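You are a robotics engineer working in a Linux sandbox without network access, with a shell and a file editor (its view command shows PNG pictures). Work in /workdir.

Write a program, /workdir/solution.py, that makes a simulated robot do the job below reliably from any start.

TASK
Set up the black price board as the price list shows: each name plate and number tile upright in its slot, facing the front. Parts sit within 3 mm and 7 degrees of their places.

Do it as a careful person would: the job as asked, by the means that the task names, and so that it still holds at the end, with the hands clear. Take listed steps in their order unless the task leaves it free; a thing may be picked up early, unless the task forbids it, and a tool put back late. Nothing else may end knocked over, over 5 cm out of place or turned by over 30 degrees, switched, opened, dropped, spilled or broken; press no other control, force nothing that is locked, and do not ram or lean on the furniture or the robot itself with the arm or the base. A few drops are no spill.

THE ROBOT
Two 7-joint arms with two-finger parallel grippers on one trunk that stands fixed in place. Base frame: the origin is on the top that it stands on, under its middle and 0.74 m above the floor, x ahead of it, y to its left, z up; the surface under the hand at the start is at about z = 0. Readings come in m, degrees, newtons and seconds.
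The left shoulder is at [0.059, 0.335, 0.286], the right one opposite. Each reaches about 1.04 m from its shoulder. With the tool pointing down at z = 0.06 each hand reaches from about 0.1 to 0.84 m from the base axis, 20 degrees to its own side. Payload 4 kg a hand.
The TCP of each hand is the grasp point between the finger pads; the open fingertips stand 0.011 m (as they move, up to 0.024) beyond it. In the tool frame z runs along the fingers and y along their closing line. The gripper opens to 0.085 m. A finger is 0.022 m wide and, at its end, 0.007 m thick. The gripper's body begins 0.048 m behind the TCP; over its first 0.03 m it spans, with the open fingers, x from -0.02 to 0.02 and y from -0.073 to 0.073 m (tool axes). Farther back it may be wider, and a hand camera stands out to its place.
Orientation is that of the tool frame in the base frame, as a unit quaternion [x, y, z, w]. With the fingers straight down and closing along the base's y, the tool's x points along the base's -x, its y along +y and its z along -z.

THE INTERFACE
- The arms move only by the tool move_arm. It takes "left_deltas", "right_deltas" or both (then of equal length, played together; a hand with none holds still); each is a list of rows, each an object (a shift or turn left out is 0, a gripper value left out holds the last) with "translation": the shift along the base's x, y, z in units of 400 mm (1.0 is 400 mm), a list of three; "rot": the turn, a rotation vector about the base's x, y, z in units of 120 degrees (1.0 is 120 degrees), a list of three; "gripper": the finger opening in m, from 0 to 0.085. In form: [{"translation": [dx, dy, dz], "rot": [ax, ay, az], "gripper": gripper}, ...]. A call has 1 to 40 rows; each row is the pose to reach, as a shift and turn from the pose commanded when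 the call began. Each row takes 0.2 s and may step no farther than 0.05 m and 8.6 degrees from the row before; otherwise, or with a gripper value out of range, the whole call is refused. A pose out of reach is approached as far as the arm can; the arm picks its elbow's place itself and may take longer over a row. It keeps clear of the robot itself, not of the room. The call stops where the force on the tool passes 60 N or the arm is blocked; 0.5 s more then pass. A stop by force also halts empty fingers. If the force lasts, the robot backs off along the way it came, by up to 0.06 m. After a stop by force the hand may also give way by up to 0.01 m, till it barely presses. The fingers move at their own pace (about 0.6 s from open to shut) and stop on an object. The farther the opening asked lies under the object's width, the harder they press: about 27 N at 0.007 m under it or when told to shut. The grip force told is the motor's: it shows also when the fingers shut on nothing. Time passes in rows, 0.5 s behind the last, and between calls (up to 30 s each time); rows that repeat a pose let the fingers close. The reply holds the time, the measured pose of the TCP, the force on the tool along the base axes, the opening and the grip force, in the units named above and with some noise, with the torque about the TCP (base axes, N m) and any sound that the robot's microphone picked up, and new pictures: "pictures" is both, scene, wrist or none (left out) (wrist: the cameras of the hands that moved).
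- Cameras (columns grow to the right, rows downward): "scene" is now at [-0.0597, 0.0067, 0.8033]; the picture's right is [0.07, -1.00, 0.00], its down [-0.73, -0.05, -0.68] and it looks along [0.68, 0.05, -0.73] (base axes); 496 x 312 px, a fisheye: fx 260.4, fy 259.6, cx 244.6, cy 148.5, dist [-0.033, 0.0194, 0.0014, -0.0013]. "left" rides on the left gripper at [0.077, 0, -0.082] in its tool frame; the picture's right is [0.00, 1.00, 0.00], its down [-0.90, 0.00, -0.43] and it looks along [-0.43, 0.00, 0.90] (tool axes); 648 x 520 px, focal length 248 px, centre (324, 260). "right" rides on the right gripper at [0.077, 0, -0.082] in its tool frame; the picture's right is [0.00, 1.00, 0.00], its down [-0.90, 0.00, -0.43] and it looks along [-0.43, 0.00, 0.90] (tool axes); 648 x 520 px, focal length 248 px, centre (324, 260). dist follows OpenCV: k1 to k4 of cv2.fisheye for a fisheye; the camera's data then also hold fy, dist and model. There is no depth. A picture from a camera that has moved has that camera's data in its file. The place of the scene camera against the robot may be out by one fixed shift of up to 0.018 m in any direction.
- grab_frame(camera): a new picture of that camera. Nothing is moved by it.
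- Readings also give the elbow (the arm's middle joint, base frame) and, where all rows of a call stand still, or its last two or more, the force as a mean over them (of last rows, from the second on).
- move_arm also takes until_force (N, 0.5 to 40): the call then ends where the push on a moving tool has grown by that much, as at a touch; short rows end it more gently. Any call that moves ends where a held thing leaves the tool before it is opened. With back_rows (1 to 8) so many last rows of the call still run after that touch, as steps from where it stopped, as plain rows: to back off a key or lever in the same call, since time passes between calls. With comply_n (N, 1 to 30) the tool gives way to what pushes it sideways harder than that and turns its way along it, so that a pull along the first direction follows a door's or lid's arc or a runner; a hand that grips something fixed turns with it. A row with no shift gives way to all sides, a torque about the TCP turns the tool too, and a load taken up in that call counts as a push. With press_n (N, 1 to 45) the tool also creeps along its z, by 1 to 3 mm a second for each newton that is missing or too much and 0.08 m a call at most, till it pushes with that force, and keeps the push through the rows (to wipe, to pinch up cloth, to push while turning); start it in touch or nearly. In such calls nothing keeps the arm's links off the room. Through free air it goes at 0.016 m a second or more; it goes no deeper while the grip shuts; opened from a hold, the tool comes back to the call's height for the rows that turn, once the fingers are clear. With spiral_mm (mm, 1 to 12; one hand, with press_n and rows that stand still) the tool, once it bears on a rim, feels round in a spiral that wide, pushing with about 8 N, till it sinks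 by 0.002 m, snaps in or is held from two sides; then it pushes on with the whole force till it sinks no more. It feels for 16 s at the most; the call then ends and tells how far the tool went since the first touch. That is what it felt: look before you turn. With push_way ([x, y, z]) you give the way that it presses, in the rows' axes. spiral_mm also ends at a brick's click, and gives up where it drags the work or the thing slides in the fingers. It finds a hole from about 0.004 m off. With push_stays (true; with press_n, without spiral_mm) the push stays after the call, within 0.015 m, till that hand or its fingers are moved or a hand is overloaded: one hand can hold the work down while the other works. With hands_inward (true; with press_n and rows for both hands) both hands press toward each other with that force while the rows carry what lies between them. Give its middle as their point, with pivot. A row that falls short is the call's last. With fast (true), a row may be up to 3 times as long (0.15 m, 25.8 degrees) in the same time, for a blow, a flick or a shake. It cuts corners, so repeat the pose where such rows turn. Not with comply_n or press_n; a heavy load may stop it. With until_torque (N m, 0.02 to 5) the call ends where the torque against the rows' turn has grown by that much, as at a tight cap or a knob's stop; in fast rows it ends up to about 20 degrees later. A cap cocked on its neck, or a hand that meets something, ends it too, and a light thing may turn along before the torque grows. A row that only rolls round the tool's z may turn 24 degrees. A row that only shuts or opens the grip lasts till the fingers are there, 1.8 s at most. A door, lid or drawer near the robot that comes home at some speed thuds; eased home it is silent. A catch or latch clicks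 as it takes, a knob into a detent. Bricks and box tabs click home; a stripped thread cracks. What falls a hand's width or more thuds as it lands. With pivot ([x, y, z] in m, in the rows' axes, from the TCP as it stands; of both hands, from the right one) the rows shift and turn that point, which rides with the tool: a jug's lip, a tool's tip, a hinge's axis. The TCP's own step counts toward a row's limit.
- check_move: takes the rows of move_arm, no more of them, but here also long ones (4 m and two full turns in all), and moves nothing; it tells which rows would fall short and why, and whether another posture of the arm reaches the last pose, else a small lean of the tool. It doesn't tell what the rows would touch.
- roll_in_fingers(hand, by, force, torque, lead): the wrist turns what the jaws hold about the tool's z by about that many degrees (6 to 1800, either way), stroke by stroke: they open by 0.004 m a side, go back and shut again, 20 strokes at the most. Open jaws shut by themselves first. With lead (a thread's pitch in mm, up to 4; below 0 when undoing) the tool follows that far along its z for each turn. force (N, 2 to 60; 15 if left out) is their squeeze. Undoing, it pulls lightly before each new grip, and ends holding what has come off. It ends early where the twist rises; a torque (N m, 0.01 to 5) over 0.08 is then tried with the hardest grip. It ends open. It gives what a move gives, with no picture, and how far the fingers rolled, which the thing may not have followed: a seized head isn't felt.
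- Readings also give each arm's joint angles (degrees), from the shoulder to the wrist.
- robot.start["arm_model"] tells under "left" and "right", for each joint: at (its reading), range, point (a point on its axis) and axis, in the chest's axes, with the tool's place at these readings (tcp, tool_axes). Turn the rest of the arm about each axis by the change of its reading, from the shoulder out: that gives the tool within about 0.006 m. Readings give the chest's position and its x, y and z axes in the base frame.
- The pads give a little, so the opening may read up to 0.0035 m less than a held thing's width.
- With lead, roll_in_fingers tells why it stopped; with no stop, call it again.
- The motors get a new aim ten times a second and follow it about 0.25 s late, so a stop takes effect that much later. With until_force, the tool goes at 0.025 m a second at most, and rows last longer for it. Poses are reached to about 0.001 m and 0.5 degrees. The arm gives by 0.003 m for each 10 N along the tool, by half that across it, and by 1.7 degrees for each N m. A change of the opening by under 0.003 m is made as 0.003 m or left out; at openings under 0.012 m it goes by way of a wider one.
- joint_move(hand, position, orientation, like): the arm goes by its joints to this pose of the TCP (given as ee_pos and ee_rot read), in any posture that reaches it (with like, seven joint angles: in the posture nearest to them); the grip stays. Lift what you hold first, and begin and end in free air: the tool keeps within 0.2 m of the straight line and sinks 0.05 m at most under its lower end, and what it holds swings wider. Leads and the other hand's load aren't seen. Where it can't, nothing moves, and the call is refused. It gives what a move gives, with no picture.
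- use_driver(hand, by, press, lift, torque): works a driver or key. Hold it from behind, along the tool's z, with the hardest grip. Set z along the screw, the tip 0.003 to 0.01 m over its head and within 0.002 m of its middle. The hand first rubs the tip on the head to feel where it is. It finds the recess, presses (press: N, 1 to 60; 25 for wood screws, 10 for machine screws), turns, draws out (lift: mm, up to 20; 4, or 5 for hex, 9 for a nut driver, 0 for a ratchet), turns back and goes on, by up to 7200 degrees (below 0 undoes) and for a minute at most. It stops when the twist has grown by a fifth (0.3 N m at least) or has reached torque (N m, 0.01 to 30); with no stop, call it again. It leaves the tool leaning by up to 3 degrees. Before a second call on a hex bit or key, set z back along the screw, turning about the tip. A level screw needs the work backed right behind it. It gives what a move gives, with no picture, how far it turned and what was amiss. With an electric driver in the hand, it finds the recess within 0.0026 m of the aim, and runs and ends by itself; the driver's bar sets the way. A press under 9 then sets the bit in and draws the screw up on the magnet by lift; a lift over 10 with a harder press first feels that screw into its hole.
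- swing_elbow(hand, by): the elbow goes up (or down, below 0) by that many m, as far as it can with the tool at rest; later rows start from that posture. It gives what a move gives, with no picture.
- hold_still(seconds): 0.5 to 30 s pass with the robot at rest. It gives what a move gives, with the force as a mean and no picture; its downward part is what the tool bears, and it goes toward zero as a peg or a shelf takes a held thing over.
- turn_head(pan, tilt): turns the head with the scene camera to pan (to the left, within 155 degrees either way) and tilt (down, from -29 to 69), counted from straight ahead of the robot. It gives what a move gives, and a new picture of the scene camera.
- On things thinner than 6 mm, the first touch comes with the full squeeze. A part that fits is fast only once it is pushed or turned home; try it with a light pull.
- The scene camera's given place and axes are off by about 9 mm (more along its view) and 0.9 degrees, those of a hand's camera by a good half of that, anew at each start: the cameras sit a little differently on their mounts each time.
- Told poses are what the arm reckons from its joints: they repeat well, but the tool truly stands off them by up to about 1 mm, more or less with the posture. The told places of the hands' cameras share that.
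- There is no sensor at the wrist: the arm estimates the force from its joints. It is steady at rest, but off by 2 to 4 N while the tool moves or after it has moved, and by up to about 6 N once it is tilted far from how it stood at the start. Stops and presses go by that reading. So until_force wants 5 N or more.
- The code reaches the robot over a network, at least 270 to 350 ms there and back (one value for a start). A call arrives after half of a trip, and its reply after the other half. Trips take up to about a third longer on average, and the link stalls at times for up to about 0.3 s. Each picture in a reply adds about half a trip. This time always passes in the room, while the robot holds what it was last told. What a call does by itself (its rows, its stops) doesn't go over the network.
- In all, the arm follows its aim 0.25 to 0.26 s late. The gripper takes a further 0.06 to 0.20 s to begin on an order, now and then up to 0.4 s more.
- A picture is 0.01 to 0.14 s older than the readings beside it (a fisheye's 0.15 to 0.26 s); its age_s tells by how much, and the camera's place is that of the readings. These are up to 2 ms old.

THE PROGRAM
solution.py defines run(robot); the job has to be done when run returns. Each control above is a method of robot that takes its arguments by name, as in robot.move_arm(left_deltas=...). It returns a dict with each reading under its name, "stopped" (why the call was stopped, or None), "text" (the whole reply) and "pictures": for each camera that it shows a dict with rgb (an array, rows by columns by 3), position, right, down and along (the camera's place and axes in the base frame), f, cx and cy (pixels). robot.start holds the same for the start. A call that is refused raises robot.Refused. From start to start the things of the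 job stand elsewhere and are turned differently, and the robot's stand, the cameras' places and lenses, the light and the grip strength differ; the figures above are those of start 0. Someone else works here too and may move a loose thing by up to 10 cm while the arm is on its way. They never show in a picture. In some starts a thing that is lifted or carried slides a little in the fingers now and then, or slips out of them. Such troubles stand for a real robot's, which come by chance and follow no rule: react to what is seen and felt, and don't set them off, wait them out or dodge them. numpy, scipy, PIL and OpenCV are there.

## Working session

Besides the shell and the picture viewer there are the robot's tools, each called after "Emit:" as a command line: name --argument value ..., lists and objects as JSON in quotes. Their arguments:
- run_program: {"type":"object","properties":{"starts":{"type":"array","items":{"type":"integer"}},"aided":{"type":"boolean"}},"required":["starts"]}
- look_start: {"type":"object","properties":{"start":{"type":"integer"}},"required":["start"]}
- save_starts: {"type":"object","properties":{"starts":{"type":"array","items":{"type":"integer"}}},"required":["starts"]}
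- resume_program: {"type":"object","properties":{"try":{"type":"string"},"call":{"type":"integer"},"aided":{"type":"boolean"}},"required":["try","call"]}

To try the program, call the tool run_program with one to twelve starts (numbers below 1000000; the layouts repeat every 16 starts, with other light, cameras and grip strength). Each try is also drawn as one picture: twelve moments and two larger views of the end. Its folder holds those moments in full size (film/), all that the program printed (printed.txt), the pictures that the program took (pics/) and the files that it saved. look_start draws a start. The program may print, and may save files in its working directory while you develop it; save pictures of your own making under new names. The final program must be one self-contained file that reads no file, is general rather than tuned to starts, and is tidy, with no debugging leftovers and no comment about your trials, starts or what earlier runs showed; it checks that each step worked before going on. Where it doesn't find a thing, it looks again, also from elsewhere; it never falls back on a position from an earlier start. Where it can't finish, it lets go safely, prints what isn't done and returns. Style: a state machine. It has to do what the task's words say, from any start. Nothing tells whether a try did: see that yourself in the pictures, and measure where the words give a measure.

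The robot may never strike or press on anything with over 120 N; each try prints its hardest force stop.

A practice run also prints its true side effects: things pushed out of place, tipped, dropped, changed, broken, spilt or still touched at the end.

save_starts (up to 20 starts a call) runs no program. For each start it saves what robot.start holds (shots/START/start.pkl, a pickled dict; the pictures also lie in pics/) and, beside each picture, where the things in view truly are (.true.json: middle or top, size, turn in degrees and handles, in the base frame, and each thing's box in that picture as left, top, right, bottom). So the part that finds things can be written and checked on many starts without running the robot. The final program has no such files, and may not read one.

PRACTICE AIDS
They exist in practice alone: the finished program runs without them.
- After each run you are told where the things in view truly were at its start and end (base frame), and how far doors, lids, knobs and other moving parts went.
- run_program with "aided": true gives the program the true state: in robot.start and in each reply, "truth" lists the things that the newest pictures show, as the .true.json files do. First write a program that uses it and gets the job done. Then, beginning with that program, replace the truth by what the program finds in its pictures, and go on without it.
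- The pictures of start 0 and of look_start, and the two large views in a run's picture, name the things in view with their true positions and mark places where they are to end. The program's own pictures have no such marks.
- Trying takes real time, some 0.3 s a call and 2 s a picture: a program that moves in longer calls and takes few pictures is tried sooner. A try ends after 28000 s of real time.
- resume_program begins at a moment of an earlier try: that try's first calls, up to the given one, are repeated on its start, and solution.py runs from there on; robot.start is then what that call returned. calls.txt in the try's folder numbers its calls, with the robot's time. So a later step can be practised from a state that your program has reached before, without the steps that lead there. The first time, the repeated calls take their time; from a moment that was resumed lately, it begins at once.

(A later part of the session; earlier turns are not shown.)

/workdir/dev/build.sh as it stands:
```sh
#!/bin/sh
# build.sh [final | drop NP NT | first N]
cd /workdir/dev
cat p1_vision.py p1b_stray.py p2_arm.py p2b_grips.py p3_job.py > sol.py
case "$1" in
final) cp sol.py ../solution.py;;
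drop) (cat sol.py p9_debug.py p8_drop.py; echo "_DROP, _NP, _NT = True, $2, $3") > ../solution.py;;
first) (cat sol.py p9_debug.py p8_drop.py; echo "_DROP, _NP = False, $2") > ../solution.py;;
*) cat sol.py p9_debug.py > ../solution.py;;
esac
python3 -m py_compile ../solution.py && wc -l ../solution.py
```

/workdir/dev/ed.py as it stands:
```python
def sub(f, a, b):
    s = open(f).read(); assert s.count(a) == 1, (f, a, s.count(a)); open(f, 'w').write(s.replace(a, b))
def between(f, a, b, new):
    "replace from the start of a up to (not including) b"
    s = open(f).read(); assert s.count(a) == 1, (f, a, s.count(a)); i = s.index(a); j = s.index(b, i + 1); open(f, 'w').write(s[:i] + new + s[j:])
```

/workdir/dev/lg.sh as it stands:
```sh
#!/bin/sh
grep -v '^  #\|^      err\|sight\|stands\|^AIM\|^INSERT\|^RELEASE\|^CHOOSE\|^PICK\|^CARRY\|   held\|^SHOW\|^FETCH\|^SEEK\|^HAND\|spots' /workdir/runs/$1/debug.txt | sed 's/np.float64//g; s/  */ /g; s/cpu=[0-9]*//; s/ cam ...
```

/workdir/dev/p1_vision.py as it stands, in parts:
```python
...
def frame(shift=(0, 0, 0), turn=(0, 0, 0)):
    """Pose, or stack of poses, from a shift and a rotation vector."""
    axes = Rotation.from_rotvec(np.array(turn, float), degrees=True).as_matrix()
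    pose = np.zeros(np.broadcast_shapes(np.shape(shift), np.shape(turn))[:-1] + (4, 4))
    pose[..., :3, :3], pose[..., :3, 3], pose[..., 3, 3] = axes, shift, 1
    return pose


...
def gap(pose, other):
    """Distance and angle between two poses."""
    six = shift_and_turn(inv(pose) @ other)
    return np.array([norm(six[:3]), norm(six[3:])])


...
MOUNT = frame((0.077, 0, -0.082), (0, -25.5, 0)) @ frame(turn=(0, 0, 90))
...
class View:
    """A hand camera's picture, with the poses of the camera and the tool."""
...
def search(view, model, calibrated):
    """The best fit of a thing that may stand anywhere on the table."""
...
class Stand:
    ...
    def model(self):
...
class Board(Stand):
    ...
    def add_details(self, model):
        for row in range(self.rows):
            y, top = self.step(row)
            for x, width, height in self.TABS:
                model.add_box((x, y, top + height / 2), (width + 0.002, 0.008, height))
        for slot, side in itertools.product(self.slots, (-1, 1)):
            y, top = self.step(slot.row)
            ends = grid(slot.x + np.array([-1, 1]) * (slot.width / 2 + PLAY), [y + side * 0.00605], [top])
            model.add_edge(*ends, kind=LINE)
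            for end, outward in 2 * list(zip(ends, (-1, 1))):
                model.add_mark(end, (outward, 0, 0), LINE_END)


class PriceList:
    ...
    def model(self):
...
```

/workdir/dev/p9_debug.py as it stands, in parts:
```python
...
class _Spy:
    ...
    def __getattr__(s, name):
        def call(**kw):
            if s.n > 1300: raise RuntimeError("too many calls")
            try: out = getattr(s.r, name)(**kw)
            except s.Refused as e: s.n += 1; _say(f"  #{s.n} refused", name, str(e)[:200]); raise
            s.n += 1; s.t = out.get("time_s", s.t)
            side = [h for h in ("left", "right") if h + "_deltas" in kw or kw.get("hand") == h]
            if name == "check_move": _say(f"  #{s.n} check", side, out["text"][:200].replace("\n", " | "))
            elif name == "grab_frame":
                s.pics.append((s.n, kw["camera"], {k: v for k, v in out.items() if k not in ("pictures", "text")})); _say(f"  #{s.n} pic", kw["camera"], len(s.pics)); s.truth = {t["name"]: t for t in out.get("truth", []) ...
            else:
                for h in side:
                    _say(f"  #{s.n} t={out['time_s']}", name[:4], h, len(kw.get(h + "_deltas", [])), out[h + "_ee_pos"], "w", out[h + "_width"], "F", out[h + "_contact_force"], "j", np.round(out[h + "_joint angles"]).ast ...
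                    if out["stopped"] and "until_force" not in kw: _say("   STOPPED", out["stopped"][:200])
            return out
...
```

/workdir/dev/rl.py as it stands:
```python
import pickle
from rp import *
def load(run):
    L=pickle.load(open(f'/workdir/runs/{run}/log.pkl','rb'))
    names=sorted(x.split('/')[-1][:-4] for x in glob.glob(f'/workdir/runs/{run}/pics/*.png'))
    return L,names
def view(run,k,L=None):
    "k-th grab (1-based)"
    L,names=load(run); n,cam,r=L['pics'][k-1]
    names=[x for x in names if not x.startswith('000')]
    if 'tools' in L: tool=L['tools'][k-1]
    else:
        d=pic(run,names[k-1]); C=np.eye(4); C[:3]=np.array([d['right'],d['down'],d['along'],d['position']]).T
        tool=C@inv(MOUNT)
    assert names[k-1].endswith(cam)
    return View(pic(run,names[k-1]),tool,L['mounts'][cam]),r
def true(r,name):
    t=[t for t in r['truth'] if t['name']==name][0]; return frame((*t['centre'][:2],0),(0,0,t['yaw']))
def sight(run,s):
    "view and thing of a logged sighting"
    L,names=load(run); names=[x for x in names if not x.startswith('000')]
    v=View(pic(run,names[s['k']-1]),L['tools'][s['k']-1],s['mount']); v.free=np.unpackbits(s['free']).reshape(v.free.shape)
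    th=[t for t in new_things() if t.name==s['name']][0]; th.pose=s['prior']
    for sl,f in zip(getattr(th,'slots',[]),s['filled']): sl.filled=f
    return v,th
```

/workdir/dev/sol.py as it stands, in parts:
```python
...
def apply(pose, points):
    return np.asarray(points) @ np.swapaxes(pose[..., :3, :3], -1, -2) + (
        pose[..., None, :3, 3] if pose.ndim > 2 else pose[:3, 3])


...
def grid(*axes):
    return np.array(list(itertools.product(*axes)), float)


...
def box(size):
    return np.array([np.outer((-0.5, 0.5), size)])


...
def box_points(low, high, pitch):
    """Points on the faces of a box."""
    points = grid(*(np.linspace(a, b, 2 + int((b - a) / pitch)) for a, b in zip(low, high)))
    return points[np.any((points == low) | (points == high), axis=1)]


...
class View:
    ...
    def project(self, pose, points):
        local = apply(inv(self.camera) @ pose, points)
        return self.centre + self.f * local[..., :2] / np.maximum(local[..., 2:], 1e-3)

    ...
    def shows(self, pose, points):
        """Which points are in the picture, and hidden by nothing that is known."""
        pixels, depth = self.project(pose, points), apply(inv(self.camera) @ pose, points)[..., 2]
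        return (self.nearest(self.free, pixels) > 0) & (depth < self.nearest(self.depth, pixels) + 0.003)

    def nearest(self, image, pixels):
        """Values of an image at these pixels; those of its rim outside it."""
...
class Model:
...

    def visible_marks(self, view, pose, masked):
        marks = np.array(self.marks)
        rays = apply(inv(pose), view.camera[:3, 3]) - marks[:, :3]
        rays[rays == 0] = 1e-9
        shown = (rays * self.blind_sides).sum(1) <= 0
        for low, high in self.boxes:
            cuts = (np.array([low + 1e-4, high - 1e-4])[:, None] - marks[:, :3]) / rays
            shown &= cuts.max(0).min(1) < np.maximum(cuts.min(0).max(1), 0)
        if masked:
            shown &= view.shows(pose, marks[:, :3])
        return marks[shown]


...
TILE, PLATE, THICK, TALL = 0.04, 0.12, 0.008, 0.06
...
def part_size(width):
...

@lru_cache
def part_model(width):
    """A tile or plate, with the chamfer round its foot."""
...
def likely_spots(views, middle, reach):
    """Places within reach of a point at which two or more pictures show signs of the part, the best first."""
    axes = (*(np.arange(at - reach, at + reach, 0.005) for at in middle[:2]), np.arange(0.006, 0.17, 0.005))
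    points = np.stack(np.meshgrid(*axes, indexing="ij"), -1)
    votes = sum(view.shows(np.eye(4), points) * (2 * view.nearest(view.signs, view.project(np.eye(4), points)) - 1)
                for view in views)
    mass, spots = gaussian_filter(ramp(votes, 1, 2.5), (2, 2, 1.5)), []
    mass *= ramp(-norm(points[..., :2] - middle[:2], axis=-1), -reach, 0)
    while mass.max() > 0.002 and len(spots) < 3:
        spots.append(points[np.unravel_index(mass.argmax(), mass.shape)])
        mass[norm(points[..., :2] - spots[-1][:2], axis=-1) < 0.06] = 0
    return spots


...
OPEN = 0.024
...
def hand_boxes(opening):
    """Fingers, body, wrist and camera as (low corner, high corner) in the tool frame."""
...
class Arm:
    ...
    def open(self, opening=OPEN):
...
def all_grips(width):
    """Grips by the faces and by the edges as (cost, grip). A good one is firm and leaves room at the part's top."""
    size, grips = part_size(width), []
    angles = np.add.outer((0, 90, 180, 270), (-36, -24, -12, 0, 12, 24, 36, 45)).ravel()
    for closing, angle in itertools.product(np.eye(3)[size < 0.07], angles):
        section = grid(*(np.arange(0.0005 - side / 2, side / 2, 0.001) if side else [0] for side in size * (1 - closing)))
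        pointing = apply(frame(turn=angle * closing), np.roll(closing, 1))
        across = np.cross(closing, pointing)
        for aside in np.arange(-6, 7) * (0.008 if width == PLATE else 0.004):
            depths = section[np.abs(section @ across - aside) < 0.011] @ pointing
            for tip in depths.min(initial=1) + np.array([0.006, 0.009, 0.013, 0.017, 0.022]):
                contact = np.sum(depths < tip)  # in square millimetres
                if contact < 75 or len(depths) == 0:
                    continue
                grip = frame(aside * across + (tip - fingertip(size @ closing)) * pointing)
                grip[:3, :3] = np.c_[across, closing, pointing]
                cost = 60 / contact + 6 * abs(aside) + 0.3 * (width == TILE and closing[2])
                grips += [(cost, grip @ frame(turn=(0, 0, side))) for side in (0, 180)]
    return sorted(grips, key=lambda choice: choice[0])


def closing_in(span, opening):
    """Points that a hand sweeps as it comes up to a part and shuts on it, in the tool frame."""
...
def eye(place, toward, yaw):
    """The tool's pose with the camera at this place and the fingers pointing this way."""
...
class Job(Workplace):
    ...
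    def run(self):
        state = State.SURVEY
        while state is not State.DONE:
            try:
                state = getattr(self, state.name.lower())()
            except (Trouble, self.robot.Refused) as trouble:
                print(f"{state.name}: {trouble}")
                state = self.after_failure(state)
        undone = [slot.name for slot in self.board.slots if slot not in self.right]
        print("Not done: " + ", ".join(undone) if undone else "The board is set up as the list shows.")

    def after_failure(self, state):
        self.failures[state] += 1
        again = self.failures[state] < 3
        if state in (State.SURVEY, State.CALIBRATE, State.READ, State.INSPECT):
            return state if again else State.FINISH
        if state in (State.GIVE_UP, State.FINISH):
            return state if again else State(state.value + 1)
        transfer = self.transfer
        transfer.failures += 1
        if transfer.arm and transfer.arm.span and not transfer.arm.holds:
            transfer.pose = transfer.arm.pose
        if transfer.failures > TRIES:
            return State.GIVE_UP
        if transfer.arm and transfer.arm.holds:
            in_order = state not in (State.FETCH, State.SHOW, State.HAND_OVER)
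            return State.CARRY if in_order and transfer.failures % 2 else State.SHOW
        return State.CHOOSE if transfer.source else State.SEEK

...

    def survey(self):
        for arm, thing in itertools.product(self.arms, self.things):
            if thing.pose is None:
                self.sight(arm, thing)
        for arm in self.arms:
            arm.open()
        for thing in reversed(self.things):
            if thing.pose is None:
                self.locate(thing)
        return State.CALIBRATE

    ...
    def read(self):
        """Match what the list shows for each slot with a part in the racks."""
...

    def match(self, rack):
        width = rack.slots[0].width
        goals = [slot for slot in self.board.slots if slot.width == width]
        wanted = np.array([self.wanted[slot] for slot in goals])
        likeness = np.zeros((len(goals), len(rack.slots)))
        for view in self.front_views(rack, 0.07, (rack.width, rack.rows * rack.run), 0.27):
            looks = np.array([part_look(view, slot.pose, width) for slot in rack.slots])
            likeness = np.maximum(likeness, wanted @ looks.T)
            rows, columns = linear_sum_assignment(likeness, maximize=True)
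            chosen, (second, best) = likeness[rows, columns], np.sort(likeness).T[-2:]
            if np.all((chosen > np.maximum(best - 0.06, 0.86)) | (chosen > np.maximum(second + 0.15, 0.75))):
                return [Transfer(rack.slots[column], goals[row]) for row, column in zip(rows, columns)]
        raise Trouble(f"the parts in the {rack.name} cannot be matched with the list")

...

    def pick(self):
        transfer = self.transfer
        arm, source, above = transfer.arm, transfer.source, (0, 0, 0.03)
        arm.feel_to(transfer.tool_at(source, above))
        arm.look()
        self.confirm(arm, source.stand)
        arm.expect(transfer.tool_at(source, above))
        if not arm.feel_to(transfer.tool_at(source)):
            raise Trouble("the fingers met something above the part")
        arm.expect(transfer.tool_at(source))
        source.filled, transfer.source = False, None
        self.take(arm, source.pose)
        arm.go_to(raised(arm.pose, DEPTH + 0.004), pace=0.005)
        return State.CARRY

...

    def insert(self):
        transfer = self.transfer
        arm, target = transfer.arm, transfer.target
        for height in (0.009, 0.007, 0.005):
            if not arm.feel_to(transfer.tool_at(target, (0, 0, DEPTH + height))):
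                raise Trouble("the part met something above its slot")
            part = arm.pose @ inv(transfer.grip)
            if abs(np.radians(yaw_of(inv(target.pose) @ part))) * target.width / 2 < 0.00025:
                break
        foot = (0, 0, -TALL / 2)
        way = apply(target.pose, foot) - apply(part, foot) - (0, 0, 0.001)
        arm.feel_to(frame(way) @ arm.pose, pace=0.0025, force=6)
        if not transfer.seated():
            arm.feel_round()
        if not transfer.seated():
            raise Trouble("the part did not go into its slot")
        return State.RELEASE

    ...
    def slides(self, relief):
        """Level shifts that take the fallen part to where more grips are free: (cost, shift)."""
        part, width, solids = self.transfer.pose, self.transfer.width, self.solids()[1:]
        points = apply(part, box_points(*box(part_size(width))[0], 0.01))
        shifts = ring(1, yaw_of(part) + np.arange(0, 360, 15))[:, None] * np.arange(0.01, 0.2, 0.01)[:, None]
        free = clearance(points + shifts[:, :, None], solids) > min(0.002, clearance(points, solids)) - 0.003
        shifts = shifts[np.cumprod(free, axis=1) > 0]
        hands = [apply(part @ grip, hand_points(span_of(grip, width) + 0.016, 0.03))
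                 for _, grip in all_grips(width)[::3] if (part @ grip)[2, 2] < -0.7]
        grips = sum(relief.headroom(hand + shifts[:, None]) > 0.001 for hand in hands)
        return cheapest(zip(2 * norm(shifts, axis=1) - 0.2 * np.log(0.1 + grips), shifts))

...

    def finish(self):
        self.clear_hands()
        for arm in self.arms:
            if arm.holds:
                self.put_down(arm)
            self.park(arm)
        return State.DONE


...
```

```bash
cd /workdir/dev; python3 - <<'E'
from ed import *
sub('p1_vision.py','for end, outward in 2 * list(zip(ends, (-1, 1))):','for end, outward in 4 * list(zip(ends, (-1, 1))):')
E
./build.sh; cat > x17.py <<'E'
from rl import *
from multiprocessing import Pool
def one(a):
    i,h=a
    s=pickle.load(open(f'/workdir/shots/{i}/start.pkl','rb')); T={}
    for c in ['scene','left','right']:
        for t in json.load(open(f'/workdir/shots/{i}/pics/000_{c}.true.json'))['things']: T[t['name']]=frame((*t['centre'][:2],0),(0,0,t['yaw']))
    tool=frame(s[h+'_ee_pos'],Rotation.from_quat(s[h+'_ee_rot']).as_rotvec(degrees=True))
    v=View(s['pictures'][h],tool,MOUNT); f=search(v,Board().model(),False)
    return i,h,None if f is None else (round(f.quality,2), np.round(gap(f.pose,T['price board'])*(1000,1)))
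if __name__=='__main__':
    ids=sorted(int(x.split('/')[-1]) for x in glob.glob('/workdir/shots/*'))
    R=Pool(2).map(one,[(i,h) for i in ids for h in ('left','right')])
    print('right',sorted(r[2][0] for r in R if r[2] and r[2][1][0]<25 and r[2][1][1]<4))
    print('wrong',sorted(r[2][0] for r in R if r[2] and not(r[2][1][0]<25 and r[2][1][1]<4)))
E
time python3 x17.py | sed 's/np.float64//g'
```

```text
1909 ../solution.py
right [(0.42), (0.83), (0.84), (0.88), (0.91), (0.91), (0.92), (0.94), (0.94), (0.95), (0.95), (0.95), (0.95), (0.95), (0.96), (0.97), (0.97), (0.97), (0.97), (0.97), (0.98), (0.98), (0.99), (0.99)]
wrong [(0.09), (0.14), (0.2), (0.21), (0.23), (0.27), (0.3), (0.49)]
real	0m25.729s
user	0m46.599s
sys	0m2.204s
```

```bash
cd /workdir/dev; for r in 37 39 44; do echo == $r; grep -v '^  #\|^      err\|sight\|stands\|^AIM\|^INSERT\|^RELEASE\|^CHOOSE\|^PICK\|   held' ../runs/026_start$r/debug.txt | sed 's/np.float64//g; s/  */ /g; s/ cam \[[^]]*\]//' | cut -c1-170 | awk '/TROUBLE/{n=22} n>0{print; n--}'; done
```

```text
== 37
TROUBLE CARRY Trouble('the part has slipped out of the fingers')
SEEK #203 t=493.1 cpu=17 
 spots [55, 56, 57] [0.26 0.04 0.04] 0.28 [[261.0, 49.0, 101.0]]
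 find [58, 59, 60, 61] share=0.85 n=185 [261.14 49.02 75.17 -30.81 31.84 85.06] true number two tile d=1.3 tilt=39 z=[0.039, 0.111]
FETCH #218 t=519.0 cpu=24 
 free 146 [((-0.0), 'left', 'span 0.008 tip [-1. 0. 15.] z [ 0.59 0. -0.81]', 0.024, 4)]
 take left span 0.008 tip [-1. -0. 16.] z [ 0.59 -0. -0.81] w 0.0081
SHOW #224 t=540.0 cpu=25 
 shown k 63 share=0.83 n=45 [-0.05 -0.82 -1.41 -0.25 -1.22 -1.67] true number two tile d=1.5 tilt=19 z=[0.335, 0.404]
 printed None
 shown k 64 share=0.90 n=45 [ 0.01 1.62 -0.39 0.44 0.38 -0.14] true number two tile d=0.8 tilt=72 z=[0.343, 0.398]
 printed [ 0. 0. 180.]
 shown k 64 share=0.90 n=45 [ 0.29 -0.5 0.07 -0.3 -0.17 -0.33] true number two tile d=1.1 tilt=72 z=[0.343, 0.398]
CARRY #233 t=575.6 cpu=28 
 touch [ 0.54 -1.06 12.41] [-0. 0.05 -0.15]
 STOPPED stopped in row 3 (left hand): it sank and bears again, or is held from two sides; the commanded pose is now the measured one
 SPIRAL ['the left tool went since the first touch: [0.0, -0.0032, -0.0003]', 'stopped in row 3 (left hand): it sank and bears again, or is held from two sides; the comma
APPROACH #246 t=615.1 cpu=28 ('numbe6', '->', 'price7', 'price7', 'left', 'span 0.008 tip [-0. 0. 8.] z [-0. 0. -1.]')
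 take left span 0.008 tip [-0. 0. 8.] z [ 0. 0. -1.] w 0.0081
CARRY #254 t=632.9 cpu=28 
APPROACH #266 t=656.2 cpu=29 ('numbe9', '->', 'price9', 'price9', 'left', 'span 0.008 tip [-0. 0. 8.] z [-0. 0. -1.]')
 take left span 0.008 tip [0. 0. 8.] z [ 0. 0. -1.] w 0.0081
== 39
TROUBLE CARRY Trouble('the part has slipped out of the fingers')
SEEK #260 t=637.0 cpu=23 
 spots [69, 70, 71] [0.33 0.34 0.04] 0.28 [[314.0, 407.0, 91.0]]
 find [72, 73, 74, 75] share=0.87 n=224 [312.09 416.46 73.57 -66.61 -71.03 -65.96] true number four tile d=0.6 tilt=90 z=[0.054, 0.094]
FETCH #275 t=666.7 cpu=30 
 free 520 [((0.66), 'left', 'span 0.008 tip [13. 0. 0.] z [-1. 0. -0.]', 0.024, 0)]
 take left span 0.008 tip [14. -0. 0.] z [-1. -0. -0.] w 0.008
SHOW #281 t=686.8 cpu=32 
 STOPPED stopped (left hand): the held thing left the tool; the commanded pose is now the measured one
TROUBLE SHOW Trouble('the part has slipped out of the fingers')
SEEK #283 t=693.1 cpu=32 
 spots [77, 78, 79] [0.37 0.14 0.04] 0.28 []
 spots [77, 78, 79, 80, 81, 82, 83, 84, 85] [0.37 0.14 0.04] 0.38 [[353.0, -67.0, 96.0], [353.0, -127.0, 86.0]]
 find [86, 87, 88, 89] share=0.79 n=196 [352.89 -76.9 88.22 88.61 18.36 18.72] true number four tile d=0.3 tilt=90 z=[0.084, 0.092]
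FETCH #310 t=751.0 cpu=44 
 free 204 [((0.4), 'left', 'span 0.04 tip [ 0. -4. 8.] z [ 0. -1. 0.]', 0.056, 0)]
 take left span 0.04 tip [-0. -4. 8.] z [-0. -1. 0.] w 0.04
SHOW #317 t=775.9 cpu=45 
 shown k 91 share=0.80 n=55 [-0.4 0.02 -0.07 -0.49 0.15 -0.58] true number four tile d=0.3 tilt=123 z=[0.337, 0.403]
 printed None
 shown k 92 share=0.83 n=44 [-0. -0.28 0.14 0.74 -0.36 0.38] true number four tile d=0.8 tilt=110 z=[0.349, 0.389]
 printed [ -0. -0. 180.]
 shown k 92 share=0.85 n=45 [ 0.01 -0.01 -0.01 -0.01 0.03 0.05] true number four tile d=0.8 tilt=110 z=[0.349, 0.389]
HAND_OVER #328 t=813.8 cpu=47 
 second 8 [((0.08), 'span 0.008 tip [-0. 0. 12.] z [ 0. 0. -1.]')]
 take right span 0.008 tip [ 0. -0. 13.] z [ 0. -0. -1.] w 0.008
CARRY #345 t=859.7 cpu=49 
 touch [-0.59 -0.26 12.06] [ 0. -0. -0.]
 STOPPED stopped in row 3 (right hand): it sank and bears again, or is held from two sides; the commanded pose is now the measured one
 SPIRAL ['the right tool went since the first touch: [-0.0008, 0.0005, -0.0111]', 'stopped in row 3 (right hand): it sank and bears again, or is held from two sides; the 
APPROACH #358 t=889.1 cpu=50 ('numbe11', '->', 'price11', 'price11', 'left', 'span 0.008 tip [-0. 0. 8.] z [-0. 0. -1.]')
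== 44
TROUBLE CARRY Trouble('the part has slipped out of the fingers')
SEEK #244 t=385.7 cpu=24 
 spots [34, 35, 36] [ 0.19 -0.53 0.04] 0.28 [[200.0, -536.0, 96.0], [175.0, -481.0, 91.0], [225.0, -591.0, 101.0]]
 find [37, 38, 39, 40] share=0.84 n=243 [ 193.56 -522.34 91.35 6.45 8.91 109.14] true feta name plate d=1.1 tilt=11 z=[0.062, 0.122]
FETCH #259 t=438.2 cpu=32 
 free 112 [((1.19), 'right', 'span 0.008 tip [-52. 0. 18.] z [ 0.71 0. -0.71]', 0.015, 46)]
 take right span 0.008 tip [-52. 0. 18.] z [ 0.71 0. -0.71] w 0.0079
SHOW #266 t=466.6 cpu=34 
 shown k 42 share=0.78 n=87 [-0.01 0.59 0.77 1.51 -0.12 -0.19] true feta name plate d=0.6 tilt=43 z=[0.336, 0.403]
 printed None
 shown k 43 share=0.75 n=85 [-0.76 0.09 -1.14 -1.96 0.21 1.16] true feta name plate d=1.1 tilt=18 z=[0.333, 0.406]
 printed [ -0. -0. 180.]
 shown k 43 share=0.77 n=87 [ 0.01 -0.41 0.19 0.23 0.14 0.35] true feta name plate d=0.9 tilt=18 z=[0.333, 0.406]
HAND_OVER #279 t=513.0 cpu=36 
 second 8 [((0.57), 'span 0.008 tip [21. 0. 19.] z [ 0.21 0. -0.98]')]
 take left span 0.008 tip [21. 0. 19.] z [ 0.21 0. -0.98] w 0.0079
CARRY #291 t=546.2 cpu=38 
APPROACH #308 t=588.1 cpu=39 ('plate3', '->', 'price4', 'price4', 'right', 'span 0.008 tip [-0. 0. 8.] z [-0. 0. -1.]')
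 take right span 0.008 tip [0. 0. 8.] z [-0. 0. -1.] w 0.0079
CARRY #315 t=600.3 cpu=39 
 touch [-0.17 0.38 1.37] [-0.08 -0.08 0. ]
APPROACH #327 t=625.8 cpu=40 ('plate0', '->', 'price8', 'price8', 'right', 'span 0.008 tip [-3. 0. 10.] z [-0.28 0. -0.96]')
```

```bash
cd /workdir/dev; python3 -m pyflakes sol.py 2>&1 | head; awk 'length>120{print FILENAME":"FNR": "length": "$0}' p1_vision.py p1b_stray.py p2_arm.py p2b_grips.py p3_job.py; python3 - <<'E'
import ast,re
s=open('sol.py').read(); t=ast.parse(s)
names=set()
for n in ast.walk(t):
    if isinstance(n,(ast.FunctionDef,ast.ClassDef)): names.add(n.name)
    if isinstance(n,ast.alias): names.add(n.asname or n.name)
    if isinstance(n,ast.Name) and isinstance(n.ctx,ast.Store): names.add(n.id)
    if isinstance(n,ast.Attribute) and isinstance(n.ctx,ast.Store): names.add(n.attr)
    if isinstance(n,ast.arg): names.add(n.arg)
print([n for n in sorted(names) if len(re.findall(r'\b'+n+r'\b',s))<2])
print([n.name for n in ast.walk(t) if isinstance(n,ast.FunctionDef) and not ast.get_docstring(n) and n.end_lineno-n.lineno>8])
E
cat ../runs/026_start32/printed.txt; head -5 ../runs/026_start32/calls.txt; ls ../runs/026_start32/film
```

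```text
python3.13: No module named pyflakes
p2b_grips.py:40: 122:         section = grid(*(np.arange(0.0005 - side / 2, side / 2, 0.001) if side else [0] for side in size * (1 - closing)))
p3_job.py:60: 123:         posts = [(frame((*post, 0.15)), box((0.1, 0.1, 0.3))) for post in (Arm.MAST, *(a.shoulder[:2] for a in self.arms))]
p3_job.py:313: 122:         arm.shut_on(span_of(grip, transfer.width), apply(inv(grip), box_points(*box(part_size(transfer.width))[0], 0.04)))
p3_job.py:693: 123:         hand, points = [(transfer.grip, np.r_[hand_boxes(giver.span), hand_boxes(giver.opening)])], closing_in(THICK, OPEN)
['aim', 'approach', 'calibrate', 'carry', 'choose', 'drag', 'fetch', 'finish', 'give_up', 'hand_over', 'insert', 'inspect', 'pick', 'release', 'seek', 'survey']
['__init__', 'visible_marks', 'model', 'add_details', 'add_details', '__init__', 'run', 'after_failure', 'survey', 'match', 'pick', 'insert']
The board is set up as the list shows.
1 7.8 s move_arm
2 10.0 s move_arm
3 14.6 s joint_move
4 19.1 s joint_move
5 23.2 s joint_move
00_0s.png
01_33s.png
02_62s.png
03_99s.png
04_129s.png
05_165s.png
06_220s.png
07_271s.png
08_340s.png
09_424s.png
10_527s.png
11_639s.png
```

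```bash
cd /workdir/dev; python3 - <<'E'
from ed import *
sub('p2b_grips.py','''    for closing, angle in itertools.product(np.eye(3)[size < 0.07], angles):
        section = grid(*(np.arange(0.0005 - side / 2, side / 2, 0.001) if side else [0] for side in size * (1 - closing)))
''','''    for closing, angle in itertools.product(np.eye(3)[size < 0.07], angles):
        halves = size * (1 - closing) / 2
        section = grid(*(np.arange(0.0005 - half, half, 0.001) if half else [0] for half in halves))
''')
sub('p1_vision.py','''@lru_cache
def part_model(width):''','''def part_points(width, pitch):
    return box_points(-part_size(width) / 2, part_size(width) / 2, pitch)


@lru_cache
def part_model(width):''')
sub('p3_job.py','''        posts = [(frame((*post, 0.15)), box((0.1, 0.1, 0.3))) for post in (Arm.MAST, *(a.shoulder[:2] for a in self.arms))]
''','''        feet = Arm.MAST, *(arm.shoulder[:2] for arm in self.arms)
        posts = [(frame((*foot, 0.15)), box((0.1, 0.1, 0.3))) for foot in feet]
''')
sub('p3_job.py','apply(inv(grip), box_points(*box(part_size(transfer.width))[0], 0.04)))','apply(inv(grip), part_points(transfer.width, 0.04)))')
sub('p3_job.py','apply(part, box_points(*box(part_size(width))[0], 0.01))','apply(part, part_points(width, 0.01))')
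sub('p3_job.py','''        hand, points = [(transfer.grip, np.r_[hand_boxes(giver.span), hand_boxes(giver.opening)])], closing_in(THICK, OPEN)
''','''        hand = [(transfer.grip, np.r_[hand_boxes(giver.span), hand_boxes(giver.opening)])]
        points = closing_in(THICK, OPEN)
''')
sub('p1b_stray.py','''    votes = sum(view.shows(np.eye(4), points) * (2 * view.nearest(view.signs, view.project(np.eye(4), points)) - 1)
                for view in views)
''','''    votes = np.zeros(points.shape[:3])
    for view in views:
        votes += view.shows(np.eye(4), points) * (2 * view.nearest(view.signs, view.project(np.eye(4), points)) - 1)
''')
sub('p3_job.py','''            except (Trouble, self.robot.Refused) as trouble:
''','''            except Exception as trouble:  # foreseen or not, it must not leave a part hanging in a hand
''')
sub('p3_job.py','''    def after_failure(self, state):
''','''    def after_failure(self, state):
        """The state in which to go on after this one has failed."""
''')
sub('p3_job.py','''    def survey(self):
''','''    def survey(self):
        """Find the board, the racks and the price list."""
''')
sub('p3_job.py','''    def match(self, rack):
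''','''    def match(self, rack):
        """The transfers from this rack, once a look at it leaves no doubt about any of them."""
''')
sub('p3_job.py','''    def pick(self):
''','''    def pick(self):
        """After a close look, take the part by its top and draw it out of its slot."""
''')
sub('p3_job.py','''    def insert(self):
''','''    def insert(self):
        """Line the part up and lower it by feel; if it lands on the rim, feel round for the slot."""
''')
sub('p3_job.py','''    def finish(self):
''','''    def finish(self):
        """Leave both hands empty and out of the way."""
''')
sub('p1_vision.py','''    def visible_marks(self, view, pose, masked):
''','''    def visible_marks(self, view, pose, masked):
        """The marks that the thing does not hide itself and, if masked, that nothing else is known to hide."""
''')
sub('p9_debug.py','raise RuntimeError("too many calls")','raise SystemExit("too many calls")')
E
./build.sh final; awk 'length>120{print FILENAME":"FNR": "length}' ../solution.py; grep -n 'open(\|pickle\|truth' ../solution.py | head -20; python3 -c "
from sol import *
print(len(all_grips(TILE)), len(all_grips(PLATE)), part_points(TILE,.04).shape, likely_spots([],np.array([.3,0,0]),.2))"
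```

```text
1827 ../solution.py
959:    def open(self, opening=OPEN):
974:        self.open(self.opening)
1382:            arm.open()
1572:        arm.open()
1594:                arm.open()
1649:        arm.open(opening)
1692:        arm.open(0)
1779:        giver.open()
1794:                arm.open(arm.opening)
7664 5168 (18, 3) []
```

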